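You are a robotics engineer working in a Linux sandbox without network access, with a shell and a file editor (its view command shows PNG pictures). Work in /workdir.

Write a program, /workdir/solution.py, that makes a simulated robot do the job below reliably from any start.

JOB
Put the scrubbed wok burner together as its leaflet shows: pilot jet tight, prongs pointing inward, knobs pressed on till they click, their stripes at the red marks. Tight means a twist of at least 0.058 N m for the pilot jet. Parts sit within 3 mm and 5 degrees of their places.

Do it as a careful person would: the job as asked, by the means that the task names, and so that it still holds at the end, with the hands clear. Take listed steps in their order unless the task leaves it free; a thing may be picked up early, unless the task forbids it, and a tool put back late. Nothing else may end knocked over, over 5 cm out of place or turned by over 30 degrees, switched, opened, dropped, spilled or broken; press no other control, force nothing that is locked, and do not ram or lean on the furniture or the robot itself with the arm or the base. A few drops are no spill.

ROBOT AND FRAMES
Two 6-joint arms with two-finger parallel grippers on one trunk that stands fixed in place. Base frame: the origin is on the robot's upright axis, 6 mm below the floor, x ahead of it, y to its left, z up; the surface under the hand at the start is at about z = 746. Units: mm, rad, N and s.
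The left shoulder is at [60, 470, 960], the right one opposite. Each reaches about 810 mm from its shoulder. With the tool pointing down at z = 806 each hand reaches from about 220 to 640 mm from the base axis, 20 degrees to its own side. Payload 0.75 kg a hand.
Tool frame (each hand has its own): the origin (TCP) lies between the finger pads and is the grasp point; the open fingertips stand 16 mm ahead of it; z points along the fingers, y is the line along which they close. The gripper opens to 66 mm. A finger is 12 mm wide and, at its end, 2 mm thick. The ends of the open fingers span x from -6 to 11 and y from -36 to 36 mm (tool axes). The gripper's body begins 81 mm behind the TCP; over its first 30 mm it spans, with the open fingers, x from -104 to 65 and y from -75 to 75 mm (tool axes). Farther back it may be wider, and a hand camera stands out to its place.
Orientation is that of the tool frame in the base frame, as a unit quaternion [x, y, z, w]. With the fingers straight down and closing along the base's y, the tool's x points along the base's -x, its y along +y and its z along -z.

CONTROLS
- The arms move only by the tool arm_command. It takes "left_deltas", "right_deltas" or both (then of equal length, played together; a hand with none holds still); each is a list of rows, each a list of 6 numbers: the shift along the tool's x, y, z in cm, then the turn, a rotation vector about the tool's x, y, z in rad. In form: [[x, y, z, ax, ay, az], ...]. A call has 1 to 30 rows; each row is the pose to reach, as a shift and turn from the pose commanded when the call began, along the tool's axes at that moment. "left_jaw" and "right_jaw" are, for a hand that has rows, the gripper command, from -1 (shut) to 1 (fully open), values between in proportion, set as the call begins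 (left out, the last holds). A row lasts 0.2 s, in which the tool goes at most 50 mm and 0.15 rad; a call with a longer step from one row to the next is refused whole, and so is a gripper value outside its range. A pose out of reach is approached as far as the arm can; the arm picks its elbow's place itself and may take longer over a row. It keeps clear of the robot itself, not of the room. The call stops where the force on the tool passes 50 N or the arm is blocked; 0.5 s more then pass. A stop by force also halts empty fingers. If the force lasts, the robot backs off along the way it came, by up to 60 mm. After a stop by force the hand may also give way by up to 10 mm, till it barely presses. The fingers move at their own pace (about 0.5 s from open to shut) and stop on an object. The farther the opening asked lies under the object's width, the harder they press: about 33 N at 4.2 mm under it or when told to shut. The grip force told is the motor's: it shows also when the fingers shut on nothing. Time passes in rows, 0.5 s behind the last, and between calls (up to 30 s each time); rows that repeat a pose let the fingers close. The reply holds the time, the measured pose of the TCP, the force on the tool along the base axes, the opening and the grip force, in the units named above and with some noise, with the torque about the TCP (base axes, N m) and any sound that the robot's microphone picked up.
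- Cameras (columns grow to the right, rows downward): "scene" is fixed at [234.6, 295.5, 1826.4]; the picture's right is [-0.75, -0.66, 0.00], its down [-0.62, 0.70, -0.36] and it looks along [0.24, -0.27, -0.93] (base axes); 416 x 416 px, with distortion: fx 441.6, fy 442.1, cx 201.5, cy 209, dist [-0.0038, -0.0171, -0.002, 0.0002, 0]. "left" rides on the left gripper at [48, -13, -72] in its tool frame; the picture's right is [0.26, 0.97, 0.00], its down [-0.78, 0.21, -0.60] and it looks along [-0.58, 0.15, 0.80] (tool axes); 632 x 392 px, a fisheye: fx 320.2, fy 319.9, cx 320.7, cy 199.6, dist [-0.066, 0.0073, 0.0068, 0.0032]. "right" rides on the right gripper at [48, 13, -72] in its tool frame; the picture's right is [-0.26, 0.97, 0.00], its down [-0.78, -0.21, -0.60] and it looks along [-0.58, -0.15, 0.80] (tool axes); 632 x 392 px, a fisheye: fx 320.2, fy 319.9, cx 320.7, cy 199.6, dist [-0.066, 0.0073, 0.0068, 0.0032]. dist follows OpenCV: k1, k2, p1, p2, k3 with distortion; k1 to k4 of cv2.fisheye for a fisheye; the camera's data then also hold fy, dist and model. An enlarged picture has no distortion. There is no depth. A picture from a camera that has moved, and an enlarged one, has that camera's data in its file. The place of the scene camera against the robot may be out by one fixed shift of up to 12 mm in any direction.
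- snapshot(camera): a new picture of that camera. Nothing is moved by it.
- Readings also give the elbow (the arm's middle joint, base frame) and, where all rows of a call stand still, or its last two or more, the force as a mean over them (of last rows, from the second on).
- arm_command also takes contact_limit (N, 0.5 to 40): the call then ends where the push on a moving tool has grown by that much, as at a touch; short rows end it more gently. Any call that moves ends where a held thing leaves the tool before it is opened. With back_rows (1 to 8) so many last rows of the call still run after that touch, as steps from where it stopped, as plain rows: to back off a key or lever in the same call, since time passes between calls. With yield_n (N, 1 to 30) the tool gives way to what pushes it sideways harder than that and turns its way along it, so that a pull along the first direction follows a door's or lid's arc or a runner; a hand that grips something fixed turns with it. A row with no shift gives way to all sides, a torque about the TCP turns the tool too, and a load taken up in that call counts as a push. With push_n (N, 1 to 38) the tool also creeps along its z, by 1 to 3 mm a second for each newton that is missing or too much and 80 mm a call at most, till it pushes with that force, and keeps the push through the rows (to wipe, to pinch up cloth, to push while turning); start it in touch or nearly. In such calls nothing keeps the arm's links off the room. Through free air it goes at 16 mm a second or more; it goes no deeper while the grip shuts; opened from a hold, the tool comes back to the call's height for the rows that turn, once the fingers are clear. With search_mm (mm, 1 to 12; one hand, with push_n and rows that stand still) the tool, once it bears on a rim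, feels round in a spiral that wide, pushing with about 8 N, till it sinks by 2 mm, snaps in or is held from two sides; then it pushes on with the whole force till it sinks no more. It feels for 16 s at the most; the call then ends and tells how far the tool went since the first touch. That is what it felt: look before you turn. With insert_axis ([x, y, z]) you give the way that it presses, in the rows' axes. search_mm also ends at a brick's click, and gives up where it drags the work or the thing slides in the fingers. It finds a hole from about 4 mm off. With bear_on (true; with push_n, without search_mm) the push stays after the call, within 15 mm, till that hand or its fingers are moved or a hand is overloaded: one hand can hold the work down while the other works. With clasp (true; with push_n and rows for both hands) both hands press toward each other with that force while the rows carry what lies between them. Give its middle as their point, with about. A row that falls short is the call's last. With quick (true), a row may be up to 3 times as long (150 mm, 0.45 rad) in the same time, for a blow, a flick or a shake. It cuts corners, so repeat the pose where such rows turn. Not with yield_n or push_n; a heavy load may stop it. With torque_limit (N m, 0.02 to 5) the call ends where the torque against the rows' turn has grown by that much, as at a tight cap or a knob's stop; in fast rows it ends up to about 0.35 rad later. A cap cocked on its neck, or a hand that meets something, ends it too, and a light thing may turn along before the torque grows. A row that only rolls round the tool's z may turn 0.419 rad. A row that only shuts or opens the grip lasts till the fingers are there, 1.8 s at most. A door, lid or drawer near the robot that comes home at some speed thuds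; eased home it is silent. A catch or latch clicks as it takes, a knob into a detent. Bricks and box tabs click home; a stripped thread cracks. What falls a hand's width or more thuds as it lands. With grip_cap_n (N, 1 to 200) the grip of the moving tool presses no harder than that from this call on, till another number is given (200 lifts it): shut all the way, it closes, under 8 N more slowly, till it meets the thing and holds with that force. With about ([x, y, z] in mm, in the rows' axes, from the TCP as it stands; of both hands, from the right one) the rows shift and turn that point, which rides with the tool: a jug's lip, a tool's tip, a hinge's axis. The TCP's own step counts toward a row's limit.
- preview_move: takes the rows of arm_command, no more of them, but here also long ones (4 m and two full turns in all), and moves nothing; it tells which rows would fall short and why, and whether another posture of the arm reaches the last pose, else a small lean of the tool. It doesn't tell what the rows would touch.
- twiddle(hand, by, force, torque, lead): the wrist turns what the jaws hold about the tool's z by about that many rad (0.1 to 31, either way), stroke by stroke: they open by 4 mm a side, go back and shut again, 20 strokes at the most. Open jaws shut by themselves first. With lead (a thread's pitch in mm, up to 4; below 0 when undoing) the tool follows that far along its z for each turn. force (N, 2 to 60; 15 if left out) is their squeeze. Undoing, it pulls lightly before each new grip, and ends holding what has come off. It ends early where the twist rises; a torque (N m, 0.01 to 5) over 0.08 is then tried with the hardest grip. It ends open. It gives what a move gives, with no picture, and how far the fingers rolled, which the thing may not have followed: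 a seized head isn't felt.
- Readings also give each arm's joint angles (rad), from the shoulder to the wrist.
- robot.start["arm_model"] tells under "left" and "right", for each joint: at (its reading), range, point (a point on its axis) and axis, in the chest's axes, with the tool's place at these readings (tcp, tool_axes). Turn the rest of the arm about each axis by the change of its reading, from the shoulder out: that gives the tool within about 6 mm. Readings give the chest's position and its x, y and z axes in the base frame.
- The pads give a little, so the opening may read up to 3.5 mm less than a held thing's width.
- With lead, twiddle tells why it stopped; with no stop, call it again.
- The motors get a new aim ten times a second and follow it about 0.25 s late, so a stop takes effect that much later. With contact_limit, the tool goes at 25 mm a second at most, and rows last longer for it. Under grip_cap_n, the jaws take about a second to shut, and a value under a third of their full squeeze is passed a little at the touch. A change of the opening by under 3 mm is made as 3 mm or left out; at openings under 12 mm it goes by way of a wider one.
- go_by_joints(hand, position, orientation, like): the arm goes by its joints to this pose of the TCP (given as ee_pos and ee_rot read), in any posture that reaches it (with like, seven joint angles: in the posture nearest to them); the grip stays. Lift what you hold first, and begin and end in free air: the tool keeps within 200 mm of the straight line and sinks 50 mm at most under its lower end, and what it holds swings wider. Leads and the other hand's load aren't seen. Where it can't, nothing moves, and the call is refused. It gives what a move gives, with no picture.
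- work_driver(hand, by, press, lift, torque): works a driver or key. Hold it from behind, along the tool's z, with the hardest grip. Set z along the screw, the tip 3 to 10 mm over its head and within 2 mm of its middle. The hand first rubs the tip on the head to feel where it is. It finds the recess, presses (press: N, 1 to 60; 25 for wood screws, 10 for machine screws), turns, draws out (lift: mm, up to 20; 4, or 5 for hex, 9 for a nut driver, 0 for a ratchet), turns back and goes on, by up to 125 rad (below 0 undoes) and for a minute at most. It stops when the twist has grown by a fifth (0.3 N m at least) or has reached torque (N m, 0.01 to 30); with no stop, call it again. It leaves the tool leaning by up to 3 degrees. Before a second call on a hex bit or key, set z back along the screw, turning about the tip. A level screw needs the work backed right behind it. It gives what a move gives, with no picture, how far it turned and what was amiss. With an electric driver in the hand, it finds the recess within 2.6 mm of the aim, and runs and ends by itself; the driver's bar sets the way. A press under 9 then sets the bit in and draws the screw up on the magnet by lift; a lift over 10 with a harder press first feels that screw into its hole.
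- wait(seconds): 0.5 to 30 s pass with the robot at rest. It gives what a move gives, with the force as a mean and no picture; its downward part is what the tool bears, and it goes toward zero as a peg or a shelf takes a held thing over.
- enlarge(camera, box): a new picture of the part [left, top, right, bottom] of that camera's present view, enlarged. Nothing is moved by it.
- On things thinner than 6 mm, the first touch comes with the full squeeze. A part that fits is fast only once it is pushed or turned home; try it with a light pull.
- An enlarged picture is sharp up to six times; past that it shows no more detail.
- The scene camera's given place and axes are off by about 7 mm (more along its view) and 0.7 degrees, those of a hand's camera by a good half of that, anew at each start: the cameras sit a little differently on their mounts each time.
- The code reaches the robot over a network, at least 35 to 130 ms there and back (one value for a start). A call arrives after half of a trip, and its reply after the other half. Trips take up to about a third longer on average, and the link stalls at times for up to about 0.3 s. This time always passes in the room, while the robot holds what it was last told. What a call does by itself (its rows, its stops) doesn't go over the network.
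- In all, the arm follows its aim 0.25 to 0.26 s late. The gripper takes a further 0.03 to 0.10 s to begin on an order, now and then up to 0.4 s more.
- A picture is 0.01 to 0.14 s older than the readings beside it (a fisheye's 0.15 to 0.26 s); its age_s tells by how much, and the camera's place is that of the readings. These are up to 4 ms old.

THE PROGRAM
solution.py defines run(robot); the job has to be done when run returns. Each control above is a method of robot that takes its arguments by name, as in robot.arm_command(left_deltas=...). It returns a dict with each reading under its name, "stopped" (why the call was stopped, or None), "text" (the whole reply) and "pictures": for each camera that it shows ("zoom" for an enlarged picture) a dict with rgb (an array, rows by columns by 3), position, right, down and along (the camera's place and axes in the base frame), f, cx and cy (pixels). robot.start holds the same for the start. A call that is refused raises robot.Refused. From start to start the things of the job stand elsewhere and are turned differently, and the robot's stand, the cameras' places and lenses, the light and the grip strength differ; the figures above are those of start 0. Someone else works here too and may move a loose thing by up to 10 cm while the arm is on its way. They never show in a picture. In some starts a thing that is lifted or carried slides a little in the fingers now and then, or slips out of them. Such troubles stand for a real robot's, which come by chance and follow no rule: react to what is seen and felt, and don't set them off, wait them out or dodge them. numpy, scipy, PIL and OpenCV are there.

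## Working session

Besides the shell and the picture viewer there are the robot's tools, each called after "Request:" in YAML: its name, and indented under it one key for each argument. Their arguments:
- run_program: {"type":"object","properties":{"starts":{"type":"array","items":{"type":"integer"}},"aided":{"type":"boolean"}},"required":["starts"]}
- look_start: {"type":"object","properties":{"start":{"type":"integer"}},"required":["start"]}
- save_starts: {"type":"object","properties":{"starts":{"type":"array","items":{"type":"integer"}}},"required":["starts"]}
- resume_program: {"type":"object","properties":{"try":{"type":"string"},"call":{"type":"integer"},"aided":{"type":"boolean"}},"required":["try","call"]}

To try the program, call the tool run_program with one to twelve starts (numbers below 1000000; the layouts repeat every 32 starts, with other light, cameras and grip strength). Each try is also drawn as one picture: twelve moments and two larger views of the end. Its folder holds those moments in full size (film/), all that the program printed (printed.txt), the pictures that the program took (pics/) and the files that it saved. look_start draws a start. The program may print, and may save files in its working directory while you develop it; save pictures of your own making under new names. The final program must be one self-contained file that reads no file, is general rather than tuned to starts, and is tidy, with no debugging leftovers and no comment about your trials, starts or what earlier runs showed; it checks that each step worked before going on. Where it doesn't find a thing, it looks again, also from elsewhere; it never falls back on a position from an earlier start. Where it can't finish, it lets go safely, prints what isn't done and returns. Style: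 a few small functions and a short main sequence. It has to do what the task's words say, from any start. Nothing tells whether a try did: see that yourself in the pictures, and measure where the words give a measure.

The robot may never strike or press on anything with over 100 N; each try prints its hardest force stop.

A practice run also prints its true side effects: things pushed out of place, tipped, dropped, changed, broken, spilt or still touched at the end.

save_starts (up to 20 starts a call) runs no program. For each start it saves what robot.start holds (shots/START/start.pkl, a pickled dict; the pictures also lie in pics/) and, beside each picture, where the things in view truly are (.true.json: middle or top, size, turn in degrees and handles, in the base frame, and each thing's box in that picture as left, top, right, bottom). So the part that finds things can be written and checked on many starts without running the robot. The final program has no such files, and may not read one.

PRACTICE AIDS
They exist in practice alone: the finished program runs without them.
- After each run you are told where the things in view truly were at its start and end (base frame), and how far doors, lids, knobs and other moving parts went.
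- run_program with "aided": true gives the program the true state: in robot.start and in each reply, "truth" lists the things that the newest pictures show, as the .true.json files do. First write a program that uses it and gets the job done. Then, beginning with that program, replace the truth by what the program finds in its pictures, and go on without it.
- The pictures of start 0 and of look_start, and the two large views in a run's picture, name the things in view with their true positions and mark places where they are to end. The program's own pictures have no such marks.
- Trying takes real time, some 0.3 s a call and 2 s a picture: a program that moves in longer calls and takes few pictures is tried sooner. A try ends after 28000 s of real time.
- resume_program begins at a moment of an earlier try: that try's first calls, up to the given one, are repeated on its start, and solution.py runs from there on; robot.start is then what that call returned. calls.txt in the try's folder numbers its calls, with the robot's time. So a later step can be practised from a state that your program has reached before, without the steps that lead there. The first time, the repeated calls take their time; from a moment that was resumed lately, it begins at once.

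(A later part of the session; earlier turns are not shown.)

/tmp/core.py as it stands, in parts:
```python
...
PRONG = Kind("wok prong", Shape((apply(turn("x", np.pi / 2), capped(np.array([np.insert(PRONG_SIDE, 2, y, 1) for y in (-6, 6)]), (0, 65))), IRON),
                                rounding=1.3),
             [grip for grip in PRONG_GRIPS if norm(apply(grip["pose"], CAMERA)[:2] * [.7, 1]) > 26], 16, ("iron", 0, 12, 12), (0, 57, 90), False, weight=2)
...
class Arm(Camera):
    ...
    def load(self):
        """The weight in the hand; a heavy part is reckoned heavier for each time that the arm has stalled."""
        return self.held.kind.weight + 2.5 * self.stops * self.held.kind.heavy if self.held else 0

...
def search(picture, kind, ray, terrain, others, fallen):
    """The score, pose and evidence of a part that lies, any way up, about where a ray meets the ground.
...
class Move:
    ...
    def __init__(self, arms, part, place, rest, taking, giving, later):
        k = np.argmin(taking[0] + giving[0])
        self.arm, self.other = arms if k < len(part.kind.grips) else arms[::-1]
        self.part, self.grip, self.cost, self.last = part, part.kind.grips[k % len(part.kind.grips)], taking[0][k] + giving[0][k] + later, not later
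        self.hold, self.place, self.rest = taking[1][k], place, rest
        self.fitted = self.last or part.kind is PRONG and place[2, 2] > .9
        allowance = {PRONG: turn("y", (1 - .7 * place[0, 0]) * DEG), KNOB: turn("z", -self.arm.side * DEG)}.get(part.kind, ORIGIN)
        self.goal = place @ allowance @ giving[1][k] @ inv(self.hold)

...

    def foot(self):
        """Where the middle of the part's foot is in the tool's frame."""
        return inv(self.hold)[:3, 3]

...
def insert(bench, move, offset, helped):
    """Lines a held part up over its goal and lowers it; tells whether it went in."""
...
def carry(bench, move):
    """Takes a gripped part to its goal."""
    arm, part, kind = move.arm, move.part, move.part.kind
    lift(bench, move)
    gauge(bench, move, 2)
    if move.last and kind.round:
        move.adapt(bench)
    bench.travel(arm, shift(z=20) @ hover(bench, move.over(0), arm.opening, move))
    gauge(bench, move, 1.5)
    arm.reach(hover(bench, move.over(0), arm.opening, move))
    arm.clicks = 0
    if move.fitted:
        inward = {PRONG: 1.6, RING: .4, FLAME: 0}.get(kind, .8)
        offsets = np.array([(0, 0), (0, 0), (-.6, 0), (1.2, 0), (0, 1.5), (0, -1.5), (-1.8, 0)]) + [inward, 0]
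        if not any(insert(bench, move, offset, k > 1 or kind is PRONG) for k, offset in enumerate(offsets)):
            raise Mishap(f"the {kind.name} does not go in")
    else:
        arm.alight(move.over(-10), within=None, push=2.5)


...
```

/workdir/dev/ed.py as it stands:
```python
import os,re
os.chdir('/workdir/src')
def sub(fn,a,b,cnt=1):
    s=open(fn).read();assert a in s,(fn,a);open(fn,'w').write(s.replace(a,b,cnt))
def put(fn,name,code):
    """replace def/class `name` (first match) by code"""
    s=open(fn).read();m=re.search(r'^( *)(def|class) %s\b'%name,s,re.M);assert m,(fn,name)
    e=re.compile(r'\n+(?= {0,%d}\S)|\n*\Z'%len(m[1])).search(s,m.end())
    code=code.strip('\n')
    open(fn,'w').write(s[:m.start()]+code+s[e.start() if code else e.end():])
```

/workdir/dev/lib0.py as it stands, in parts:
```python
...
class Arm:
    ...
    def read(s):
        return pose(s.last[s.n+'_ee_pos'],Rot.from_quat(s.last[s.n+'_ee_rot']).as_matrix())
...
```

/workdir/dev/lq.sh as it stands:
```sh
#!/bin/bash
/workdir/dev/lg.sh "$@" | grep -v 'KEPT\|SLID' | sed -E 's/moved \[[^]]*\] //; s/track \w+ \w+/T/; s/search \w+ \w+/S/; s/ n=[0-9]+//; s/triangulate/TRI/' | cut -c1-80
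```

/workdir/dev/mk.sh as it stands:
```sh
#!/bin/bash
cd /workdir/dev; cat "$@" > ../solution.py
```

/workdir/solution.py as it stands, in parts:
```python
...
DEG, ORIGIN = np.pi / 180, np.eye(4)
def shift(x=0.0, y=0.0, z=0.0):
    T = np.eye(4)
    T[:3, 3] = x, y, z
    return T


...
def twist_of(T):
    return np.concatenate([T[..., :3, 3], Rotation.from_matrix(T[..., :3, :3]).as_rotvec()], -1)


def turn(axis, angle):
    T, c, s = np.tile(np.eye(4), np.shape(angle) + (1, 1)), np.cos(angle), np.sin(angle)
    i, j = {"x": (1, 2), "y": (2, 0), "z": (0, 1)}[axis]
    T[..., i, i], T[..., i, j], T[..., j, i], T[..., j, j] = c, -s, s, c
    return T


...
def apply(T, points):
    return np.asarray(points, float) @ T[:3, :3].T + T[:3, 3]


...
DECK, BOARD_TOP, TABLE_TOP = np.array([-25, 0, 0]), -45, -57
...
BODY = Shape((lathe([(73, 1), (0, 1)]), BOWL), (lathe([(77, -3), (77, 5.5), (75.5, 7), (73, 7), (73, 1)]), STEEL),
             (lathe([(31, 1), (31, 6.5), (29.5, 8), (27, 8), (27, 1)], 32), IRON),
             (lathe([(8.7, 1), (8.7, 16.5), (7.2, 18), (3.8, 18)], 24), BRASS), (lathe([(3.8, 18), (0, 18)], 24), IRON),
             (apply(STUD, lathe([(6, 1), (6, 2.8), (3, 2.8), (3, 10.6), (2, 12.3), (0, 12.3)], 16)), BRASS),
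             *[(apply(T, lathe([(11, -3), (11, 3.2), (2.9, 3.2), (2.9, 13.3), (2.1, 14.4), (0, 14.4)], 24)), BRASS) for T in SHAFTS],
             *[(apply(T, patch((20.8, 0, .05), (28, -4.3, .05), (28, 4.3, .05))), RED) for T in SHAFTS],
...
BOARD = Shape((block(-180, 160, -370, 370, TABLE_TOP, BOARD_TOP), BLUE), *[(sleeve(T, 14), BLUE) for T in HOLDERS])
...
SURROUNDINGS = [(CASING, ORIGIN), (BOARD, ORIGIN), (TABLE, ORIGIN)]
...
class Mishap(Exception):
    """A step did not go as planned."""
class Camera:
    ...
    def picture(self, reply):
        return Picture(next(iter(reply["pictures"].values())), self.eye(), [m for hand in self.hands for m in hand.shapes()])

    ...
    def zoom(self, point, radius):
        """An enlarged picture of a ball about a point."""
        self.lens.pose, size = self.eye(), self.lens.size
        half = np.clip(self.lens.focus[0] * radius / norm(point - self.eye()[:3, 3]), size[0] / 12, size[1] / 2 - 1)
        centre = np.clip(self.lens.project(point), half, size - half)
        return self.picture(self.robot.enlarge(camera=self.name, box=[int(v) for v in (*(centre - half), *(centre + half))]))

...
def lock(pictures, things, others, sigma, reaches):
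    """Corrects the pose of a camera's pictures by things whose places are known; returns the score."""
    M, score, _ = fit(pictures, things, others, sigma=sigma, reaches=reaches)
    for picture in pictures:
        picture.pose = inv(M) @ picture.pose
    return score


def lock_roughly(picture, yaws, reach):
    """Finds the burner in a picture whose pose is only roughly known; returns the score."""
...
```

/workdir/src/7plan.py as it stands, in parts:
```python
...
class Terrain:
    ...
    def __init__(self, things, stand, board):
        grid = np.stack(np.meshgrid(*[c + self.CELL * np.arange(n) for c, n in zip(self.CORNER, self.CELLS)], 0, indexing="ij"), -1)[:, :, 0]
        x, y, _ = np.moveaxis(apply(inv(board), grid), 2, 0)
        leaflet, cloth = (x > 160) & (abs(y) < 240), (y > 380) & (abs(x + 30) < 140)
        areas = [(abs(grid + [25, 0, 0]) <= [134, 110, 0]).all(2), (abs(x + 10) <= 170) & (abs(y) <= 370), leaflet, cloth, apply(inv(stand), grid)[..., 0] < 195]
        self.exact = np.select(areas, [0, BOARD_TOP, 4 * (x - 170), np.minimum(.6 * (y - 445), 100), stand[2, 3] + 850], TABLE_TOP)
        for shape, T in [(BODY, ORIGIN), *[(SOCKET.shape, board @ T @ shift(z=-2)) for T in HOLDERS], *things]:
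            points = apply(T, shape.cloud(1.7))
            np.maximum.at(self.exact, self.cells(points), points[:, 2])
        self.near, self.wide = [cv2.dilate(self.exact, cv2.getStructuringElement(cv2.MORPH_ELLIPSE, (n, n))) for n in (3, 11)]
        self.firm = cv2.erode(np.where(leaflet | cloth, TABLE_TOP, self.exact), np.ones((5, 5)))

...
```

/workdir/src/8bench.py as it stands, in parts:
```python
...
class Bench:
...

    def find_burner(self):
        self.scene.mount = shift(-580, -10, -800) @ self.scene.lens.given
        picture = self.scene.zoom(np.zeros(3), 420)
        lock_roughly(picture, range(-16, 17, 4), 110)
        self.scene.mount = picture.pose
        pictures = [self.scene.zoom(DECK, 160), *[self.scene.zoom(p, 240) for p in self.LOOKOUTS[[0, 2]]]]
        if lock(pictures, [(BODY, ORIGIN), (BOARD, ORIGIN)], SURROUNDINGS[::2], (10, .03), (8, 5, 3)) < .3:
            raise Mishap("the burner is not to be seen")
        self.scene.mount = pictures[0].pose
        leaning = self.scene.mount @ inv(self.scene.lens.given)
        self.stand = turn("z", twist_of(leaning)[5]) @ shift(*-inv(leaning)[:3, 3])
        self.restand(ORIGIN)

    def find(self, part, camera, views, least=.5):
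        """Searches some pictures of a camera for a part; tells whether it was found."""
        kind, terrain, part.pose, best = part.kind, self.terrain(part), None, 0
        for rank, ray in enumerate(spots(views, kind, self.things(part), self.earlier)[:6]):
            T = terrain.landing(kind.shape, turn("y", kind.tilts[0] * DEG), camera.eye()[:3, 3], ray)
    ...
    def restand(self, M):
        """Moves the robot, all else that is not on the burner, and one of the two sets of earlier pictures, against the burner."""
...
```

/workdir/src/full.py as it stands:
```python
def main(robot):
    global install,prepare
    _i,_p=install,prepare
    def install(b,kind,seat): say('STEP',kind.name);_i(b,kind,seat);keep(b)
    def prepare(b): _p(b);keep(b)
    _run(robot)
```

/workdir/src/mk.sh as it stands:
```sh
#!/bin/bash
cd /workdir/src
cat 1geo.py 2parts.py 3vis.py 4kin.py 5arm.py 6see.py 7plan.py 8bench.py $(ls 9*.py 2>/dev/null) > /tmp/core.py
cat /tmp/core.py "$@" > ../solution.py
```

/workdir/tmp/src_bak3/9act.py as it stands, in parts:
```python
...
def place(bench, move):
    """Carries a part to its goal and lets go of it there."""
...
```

View /workdir/runs/054_start200/film.png

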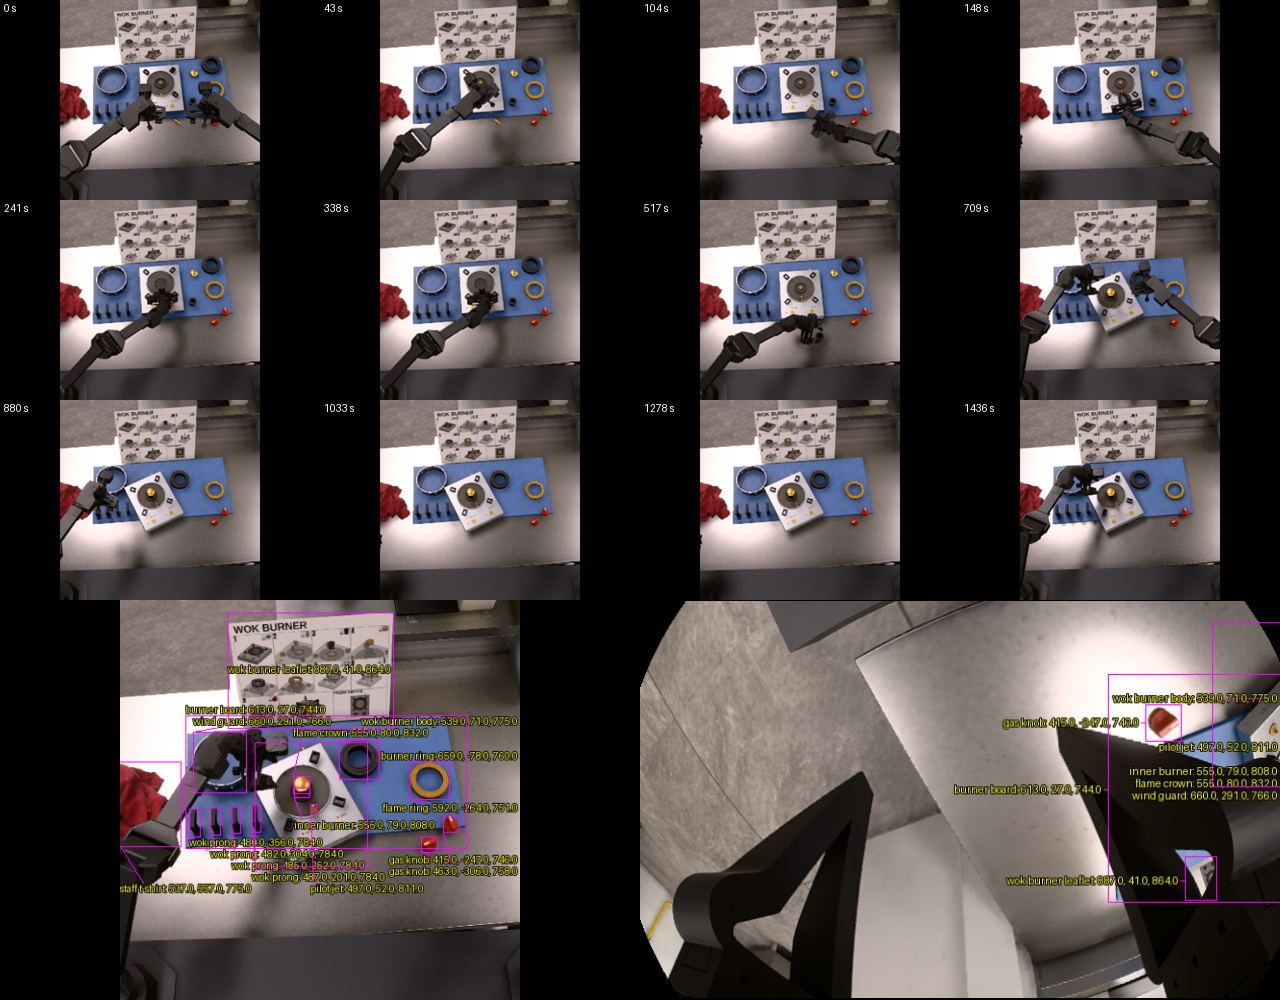

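```bash
cd /workdir; cat > /tmp/e.py <<'EOF'
import sys;sys.path.insert(0,'/workdir/dev')
from ed import *
sub('7plan.py','''        self.fitted = self.last or part.kind is PRONG and place[2, 2] > .9
''','')
sub('7plan.py','''    def foot(self):''','''    def fitted(self):
        """Whether the part goes into or onto something, rather than on the table."""
        return self.last or (self.part.kind is PRONG and self.place[2, 2] > .9)

    def foot(self):''')
sub('9act.py','move.fitted:','move.fitted():',2)
EOF
python3 /tmp/e.py; grep -n fitted src/*.py; src/mk.sh dbg.py full.py; awk 'length>160' /tmp/core.py
python3 - <<'EOF'
import pickle
for s in pickle.load(open('/workdir/runs/054_start200/sends.pkl','rb')):
    if 407<=s['n']<=412: print(s['n'],s['by'])
EOF
dev/lq.sh 054_start204 730 770; dev/lq.sh 054_start211 452 500; ls -d runs/0[3-5]* | wc -l
```

```text
src/7plan.py:124:    def fitted(self):
src/9act.py:140:    if move.fitted():
src/9act.py:186:    if move.fitted():
        areas = [(abs(grid + [25, 0, 0]) <= [134, 110, 0]).all(2), (abs(x + 10) <= 170) & (abs(y) <= 370), leaflet, cloth, apply(inv(stand), grid)[..., 0] < 195]
407 ['deliver', 'perform', 'g', 'drag', 'follow']
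408 ['perform', 'g', 'drag', 'nudge', 'follow']
410 ['deliver', 'perform', 'settle', 'nudge', 'follow']
411 ['install', 'install', 'recover', 'let_go', 'follow']
412 ['install', 'recover', 'let_go', 'g', 'jaws']
[731] T 0.75 at [-70.9 -72.6 0.6] t6.2 truth[0.1 -0.1 0.5] t6
[731] seated False [1.2 0. 6.6 0.7]
[736] T 0.65 at [-70.7 -72.2 0.3] t6.2 truth[-0.4 -0.1 0.8] t6
[736] seated False [0.4 0. 6. 2.6]
[736] pick wok prong right slant 25 down w 12 op 66.1 cost 2.1 last [-71.4 -71.4
[741] T 0.57 at [-71. -72.2 -0.] t5.7 truth[0.3 -0.2 1.] t6
[750] lower False F -0.5/1.2 [0.2 -0.9 -2.5] [-0.6 0.2 0.2]
[754] lower False F -0.2/-0.6 [-0.7 -0.5 -4.3] [-0.6 0.5 0.1]
[756] jaws 0 11.4 33.2
[762] lower True F 6.2/-0.2 [1.5 0.4 0.9] [0. -0.3 0.1]
[765] jaws 21.4 21.7 0.0
[767] T 0.68 at [-71. -71.4 -0.3] t0.4 truth[1.3 0.1 0.2] t0
[767] seated True [0.1 -0. 0.4 0.3]
[770] T 0.76 at [-71.5 -71.5 0.2] t0.2 truth[1.5 -0.2 -0.1] t0
[770] seated True [0.4 0. 0.2 0.2]
[770] seated True [0.4 0. 0.2 0.2]
[770] STEP wok prong
[452] T 0.84 at [1. 0.1 -0.4] t0.8 truth[0.4 0.5 0.4] t0
[452] seated True [1.4 0. 0. 0.]
[452] STEP wok prong
[455] T 0.93 at [-147.6 178.7 -45.3] t0.2 truth[3. -1.1 0.2] t0
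[455] seated False [243.9 -45.3 0.2 135.4]
[455] pick wok prong left slant 45 up w 55 op 66.0 cost 6.1 last [71.4 71.4 0.] 
[458] T 0.94 at [-147.3 178.6 -45.5] t0.2 truth[2.6 -1. 0.6] t0
[466] lower False F 1.5/1.1 [0.8 0.1 0.7] [0.1 -0. -0.3]
[468] jaws 0 54.7 32.8
[468] carry wok prong left slant 45 up w 55 op 54.7 cost 6.1 last [71.4 71.4 0.]
[469] !! stopped in row 5 (left hand): the held thing left the tool; the command
[470] MISHAP the left arm was stopped
[472] jaws 10.0 10.0 0.1
[475] jaws 76.0 66.0 0.2
[479] T 0.92 at [-148.5 178.8 -42.7] t7.7 truth[3.5 -0.9 -0.5] t8
[479] seated False [244.8 -42.7 7.7 135.5]
[479] pick wok prong left slant 40 down w 55 op 65.6 cost 7.1 last [71.4 71.4 0.
[482] T 0.88 at [-148.8 178.5 -44.2] t8.5 truth[3.2 -0.2 1.2] t8
[495] lower False F 0.9/0.1 [-0.5 -0.9 -7.] [-0.5 0. 0.2]
167
```

```bash
cd /workdir; python3 - <<'EOF'
import glob,re,pickle,os,numpy as np
tot=0
for d in sorted(glob.glob('runs/0[2-5]*')):
    if not os.path.exists(d+'/log.txt') or not os.path.exists(d+'/sends.pkl'): continue
    L=open(d+'/log.txt').read().split('\n');tot+=sum('] carry ' in l for l in L);last=''
    for l in L:
        if '] carry ' in l or '] pick ' in l: last=l
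        if 'left the tool' in l and '!!' in l:
            n=int(l[1:l.index(']')]);S=pickle.load(open(d+'/sends.pkl','rb'));s=[s for s in S if s['n']>=n][:1]
            print(d[5:],n,' '.join(last.split()[:10]),s and s[0]['by'][-4:],s and np.round(s[0]['pose'][:3,3]), s and round(s[0]['t']-float(re.search(r'time (\S+)',last)[1]),1))
print(tot)
EOF
```

```text
032_start0 402 [384] pick burner ring right slant 15 up w 4 ['g', 'place', 'travel', 'follow'] [ -43. -406.   85.] 24.9
032_start0 468 [444] pick burner ring left slant 25 up w 4 ['g', 'place', 'travel', 'follow'] [-24.  27. 230.] 39.9
032_start1 390 [374] pick burner ring right slant 35 up w 4 ['g', 'place', 'travel', 'follow'] [  49. -355.   78.] 19.2
032_start5 325 [310] pick burner ring right slant 35 up w 4 ['g', 'pick', 'lift', 'follow'] [  58. -332.   20.] 20.8
032_start9 103 [88] pick pilot jet right slant 60 up w 14 ['g', 'place', 'travel', 'follow'] [-234. -105.   42.] 23.6
032_start9 168 [121] pick pilot jet right slant 65 up w 14 ['main', 'install', 'tighten', 'follow'] [-63.  15.  33.] 74.9
033_start10 141 [127] pick burner ring right slant 35 up w 22 ['g', 'pick', 'lift', 'follow'] [ -18. -517.   -5.] 16.9
033_start10 167 [149] pick burner ring right slant 35 up w 4 ['<module>', 'run', 'main', 'follow'] [ -10. -531.   66.] 20.2
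033_start16 179 [161] pick burner ring right slant 35 up w 4 ['<module>', 'run', 'main', 'follow'] [ -59. -487.   67.] 19.1
033_start19 79 [57] pick burner ring right slant 35 up w 22 ['<module>', 'run', 'main', 'follow'] [  13. -464.   65.] 26.1
033_start19 180 [159] pick burner ring right slant 35 up w 4 ['<module>', 'run', 'main', 'follow'] [   5. -407.   79.] 31.3
033_start22 77 [57] pick burner ring right slant 35 up w 22 ['g', 'pick', 'lift', 'follow'] [ -25. -407.   25.] 22.7
033_start4 178 [156] pick burner ring right slant 35 up w 4 ['<module>', 'run', 'main', 'follow'] [ -48. -501.   25.] 30.3
033_start5 187 [166] pick burner ring right slant 35 up w 4 ['<module>', 'run', 'main', 'follow'] [ -31. -481.   71.] 29.2
036_start9 826 [825] carry flame ring left slant 35 up w 16 ['carry', 'lift', 'heave', 'follow'] [-304.   -7.  -14.] 2.4
037_start9 971 [965] carry gas knob right slant 5 up w 11 ['g', 'carry', 'reach', 'follow'] [-255. -236.  -13.] 11.6
038_start10 639 [638] carry wok prong left slant 40 up w 12 ['carry', 'lift', 'reach', 'follow'] [-113.  278.   52.] 2.8
038_start7 241 [236] carry inner burner right slant 10 up w 42 ['g', 'carry', 'travel', 'follow'] [-105. -156.   67.] 10.1
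039_start9 130 [90] carry pilot jet right slant 55 up w 14 ['install', 'install', 'tighten', 'follow'] [-65.  12.  28.] 70.4
039_start9 180 [140] pick pilot jet left slant 25 up w 14 ['install', 'install', 'tighten', 'follow'] [-65.  17.  24.] 65.5
039_start9 204 [140] pick pilot jet left slant 25 up w 14 ['install', 'install', 'tighten', 'follow'] [-62.  17.  27.] 99.3
041_start23 277 [274] carry flame crown right slant 40 up w 42 ['g', 'carry', 'travel', 'follow'] [  89. -155.   51.] 4.3
041_start30 320 [317] carry inner burner left slant 46 up w 42 ['g', 'carry', 'travel', 'follow'] [-236.  -78.   70.] 4.3
043_start39 547 [545] carry burner ring left slant 20 up w 22 ['carry', 'lift', 'heave', 'follow'] [-243.  -46.   14.] 7.0
043_start61 808 [807] carry wok prong left slant 0 down w 12 ['carry', 'lift', 'reach', 'follow'] [-135.  335.   57.] 2.6
045_start43 214 [92] carry pilot jet right slant 55 up w 14 ['install', 'install', 'tighten', 'follow'] [-50.  -7.  38.] 216.8
045_start45 461 [456] carry burner ring left slant 25 up w 22 ['g', 'carry', 'travel', 'follow'] [-149.   -5.  106.] 17.0
045_start48 268 [263] carry flame crown right slant 40 up w 42 ['g', 'carry', 'travel', 'follow'] [  16. -112.   69.] 9.0
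045_start48 874 [868] carry wok prong left slant 20 down w 12 ['g', 'carry', 'travel', 'follow'] [-69.  62. 128.] 10.7
051_start10 533 [532] carry flame ring left slant 15 up w 16 ['carry', 'lift', 'heave', 'follow'] [-208. -167.   -6.] 4.1
051_start10 657 [656] carry wok prong left slant 30 down w 55 ['carry', 'lift', 'reach', 'follow'] [-139.  168.   55.] 3.1
051_start10 790 [789] carry wok prong left slant 20 down w 55 ['carry', 'lift', 'reach', 'follow'] [-130.  230.   56.] 3.1
051_start23 376 [375] carry flame ring right slant 35 up w 16 ['carry', 'lift', 'heave', 'follow'] [ -48. -403.   -9.] 3.4
051_start30 73 [72] carry pilot jet right slant 95 down w 14 ['carry', 'lift', 'reach', 'follow'] [-198.  -96.  -12.] 2.4
051_start30 356 [353] carry inner burner left slant 40 up w 42 ['g', 'carry', 'travel', 'follow'] [-186.  -69.  102.] 8.2
051_start30 601 [595] carry burner ring left slant 25 up w 22 ['g', 'carry', 'travel', 'follow'] [-316.   27.   35.] 16.7
051_start30 629 [623] carry burner ring left slant 25 up w 22 ['g', 'carry', 'travel', 'follow'] [-240.  -10.  126.] 19.8
051_start45 448 [442] carry flame ring right slant 35 up w 16 ['g', 'carry', 'travel', 'follow'] [ -37. -307.   38.] 16.0
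051_start48 377 [371] carry flame ring right slant 36 up w 16 ['g', 'carry', 'travel', 'follow'] [ -53. -328.   36.] 14.7
051_start66 471 [470] carry wok prong left slant 45 up w 55 ['carry', 'lift', 'reach', 'follow'] [-130.  218.   50.] 3.2
051_start66 1336 [1330] carry gas knob right slant 11 up w 11 ['g', 'carry', 'travel', 'follow'] [-251.    1.    8.] 13.3
051_start9 831 [830] carry wok prong left slant 40 down w 55 ['carry', 'lift', 'reach', 'follow'] [-96. 340.  52.] 3.2
052_start108 438 [435] carry burner ring left slant 20 up w 22 ['carry', 'lift', 'heave', 'follow'] [-293.  -99.    0.] 9.4
052_start110 224 [221] carry inner burner left slant 35 up w 42 ['g', 'carry', 'travel', 'follow'] [-111. -157.   71.] 4.6
052_start111 441 [425] carry burner ring right slant 15 up w 22 ['g', 'carry', 'reach', 'follow'] [-217.   -6.   -4.] 42.6
052_start111 714 [713] carry wok prong left slant 25 down w 55 ['carry', 'lift', 'reach', 'follow'] [-93. 228.  58.] 2.9
052_start111 774 [771] carry wok prong left slant 25 down w 55 ['g', 'carry', 'travel', 'follow'] [-59. -17. 157.] 7.6
052_start61 76 [73] carry pilot jet right slant 55 up w 14 ['g', 'carry', 'travel', 'follow'] [-219.  -87.   63.] 4.5
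053_start128 328 [325] carry inner burner left slant 20 up w 42 ['carry', 'travel', 'follow', 'snd'] [-196. -138.   65.] 4.9
053_start132 195 [192] carry pilot jet right slant 55 up w 14 ['carry', 'travel', 'follow', 'snd'] [-214.  -80.  114.] 4.6
053_start132 505 [502] carry flame crown left slant 29 up w 42 ['carry', 'travel', 'follow', 'snd'] [-137. -100.   54.] 5.0
053_start132 599 [595] carry burner ring right slant 25 up w 22 ['lift', 'heave', 'follow', 'snd'] [  42. -417.    7.] 12.5
053_start132 1101 [1099] carry wok prong left slant 5 down w 12 ['recover', 'let_go', 'follow', 'snd'] [-138.  336.   56.] 2.4
053_start140 1273 [1272] carry gas knob right slant 94 down w 36 ['lift', 'reach', 'follow', 'snd'] [-227.  -98.  -17.] 2.9
054_start207 395 [392] carry flame crown left slant 25 up w 42 ['g', 'carry', 'travel', 'follow'] [-217. -148.   36.] 4.1
054_start211 469 [468] carry wok prong left slant 45 up w 55 ['carry', 'lift', 'reach', 'follow'] [-128.  169.   50.] 2.7
1771
```

```bash
cd /workdir; python3 - <<'EOF'
import glob,re,os,numpy as np,collections
np.set_printoptions(precision=1,suppress=True,linewidth=200)
R=collections.defaultdict(list);C=[]
for d in sorted(glob.glob('runs/04[35]*')+glob.glob('runs/05[124]*')):
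    if not os.path.exists(d+'/log.txt'): continue
    last={}
    for l in open(d+'/log.txt'):
        m=re.search(r'track (\w+ \w+) (\S+) .* at \[(.*?)\] t(\S+) truth\[(.*)\] t(\d+)',l)
        if m and float(m[2])>.45:
            p=np.array(m[3].split(),float);o=np.array(m[5].split(),float)
            if np.hypot(*p[:2])<6: last[m[1]]=(np.hypot(*p[:2]),np.hypot(*(p+o)[:2]),int(m[6]))
        m=re.search(r'calibrate n=\d+ \w+ (\d+)',l)
        if m: C.append(int(m[1]))
    for k,v in last.items(): R[k].append(v)
for k,v in R.items():
    v=np.array(v);print(k,len(v),'seen',np.sort(v[:,0])[-8:],'true',np.sort(v[:,1])[-8:],'mean',v.mean(0))
print(collections.Counter(C))
EOF
```

```text
inner burner 60 seen [2.3 2.3 2.3 2.4 2.4 2.7 3.1 3.9] true [1.6 1.6 1.7 1.7 1.9 2.3 2.3 2.5] mean [1.3 1.1 0. ]
flame crown 60 seen [2.  2.  2.  2.1 2.2 2.2 2.4 2.5] true [2.3 2.3 2.4 2.4 2.4 2.5 2.5 2.6] mean [1.6 1.7 0. ]
burner ring 57 seen [2.1 2.1 2.3 2.4 2.5 2.5 2.5 2.7] true [2.  2.1 2.1 2.1 2.2 2.4 2.7 2.8] mean [1.1 1.3 3.4]
flame ring 56 seen [1.7 1.7 1.9 1.9 2.1 2.4 2.7 2.9] true [2.1 2.2 2.3 2.4 2.5 2.6 2.6 3.1] mean [1.1 1.3 0. ]
wind guard 55 seen [1.9 1.9 1.9 2.1 2.2 2.3 2.4 2.5] true [1.9 1.9 2.  2.  2.1 2.2 2.3 2.9] mean [1.1 1.3 0. ]
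Counter({5: 119, 4: 1})
```

```bash
cd /workdir; cat > /tmp/e.py <<'EOF'
import sys;sys.path.insert(0,'/workdir/dev')
from ed import *
put('8bench.py','find_burner','''
    def find_burner(self):
        """Searches the table ahead, patch by patch, for the burner; all poses are then reckoned from it."""
        for x, y in product((580, 430, 730), (10, -140, 160)):
            self.scene.mount = shift(-x, -y, -800) @ self.scene.lens.given
            lock_roughly(picture := self.scene.zoom(np.zeros(3), 420), range(-16, 17, 4), 110)
            self.scene.mount = picture.pose
            pictures = [self.scene.zoom(DECK, 160), *[self.scene.zoom(p, 240) for p in self.LOOKOUTS[[0, 2]]]]
            if lock(pictures, [(BODY, ORIGIN), (BOARD, ORIGIN)], SURROUNDINGS[::2], (10, .03), (8, 5, 3)) > .3:
                break
        else:
            raise Mishap("the burner is not to be seen")
        self.scene.mount = pictures[0].pose
        leaning = self.scene.mount @ inv(self.scene.lens.given)
        self.stand = turn("z", twist_of(leaning)[5]) @ shift(*-inv(leaning)[:3, 3])
        self.restand(ORIGIN)
''')
sub('7plan.py','''        leaflet, cloth = (x > 160) & (abs(y) < 240), (y > 380) & (abs(x + 30) < 140)
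        areas = [(abs(grid + [25, 0, 0]) <= [134, 110, 0]).all(2), (abs(x + 10) <= 170) & (abs(y) <= 370), leaflet, cloth, apply(inv(stand), grid)[..., 0] < 195]
''','''        leaflet, cloth, trunk = (x > 160) & (abs(y) < 240), (y > 380) & (abs(x + 30) < 140), apply(inv(stand), grid)[..., 0] < 195
        areas = [(abs(grid + [25, 0, 0]) <= [134, 110, 0]).all(2), (abs(x + 10) <= 170) & (abs(y) <= 370), leaflet, cloth, trunk]
''')
EOF
python3 /tmp/e.py; src/mk.sh; python3 - <<'EOF'
import ast,re
s=open('/workdir/solution.py').read();t=ast.parse(s)
names=[n.name for n in ast.walk(t) if isinstance(n,(ast.FunctionDef,ast.ClassDef))]
print(len(names),[n for n in names if len(re.findall(r'\b%s\b'%n,s))<2])
top=[x.id for n in t.body if isinstance(n,ast.Assign) for tt in n.targets for x in ast.walk(tt) if isinstance(x,ast.Name)]
print([n for n in top if len(re.findall(r'\b%s\b'%n,s))<2])
print(sorted((n.end_lineno-n.lineno+1,n.name) for n in ast.walk(t) if isinstance(n,ast.FunctionDef))[-8:])
print(re.findall(r'.*(?:open\(|pickle|truth|print\().*',s))
EOF
python3 -c "import solution"; wc solution.py; cp solution.py tmp/solution_055.py
```

```text
178 ['run']
[]
[(19, 'watch'), (21, 'calibrate'), (23, 'options'), (23, 'tighten'), (25, '__init__'), (25, 'cast'), (25, 'track'), (30, 'fit')]
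['        print(f"Stopped because {trouble}. Not in place:", ", ".join(part.kind.name for part in bench.parts if part.seat is None))']
 1654 11786 90914 solution.py
```

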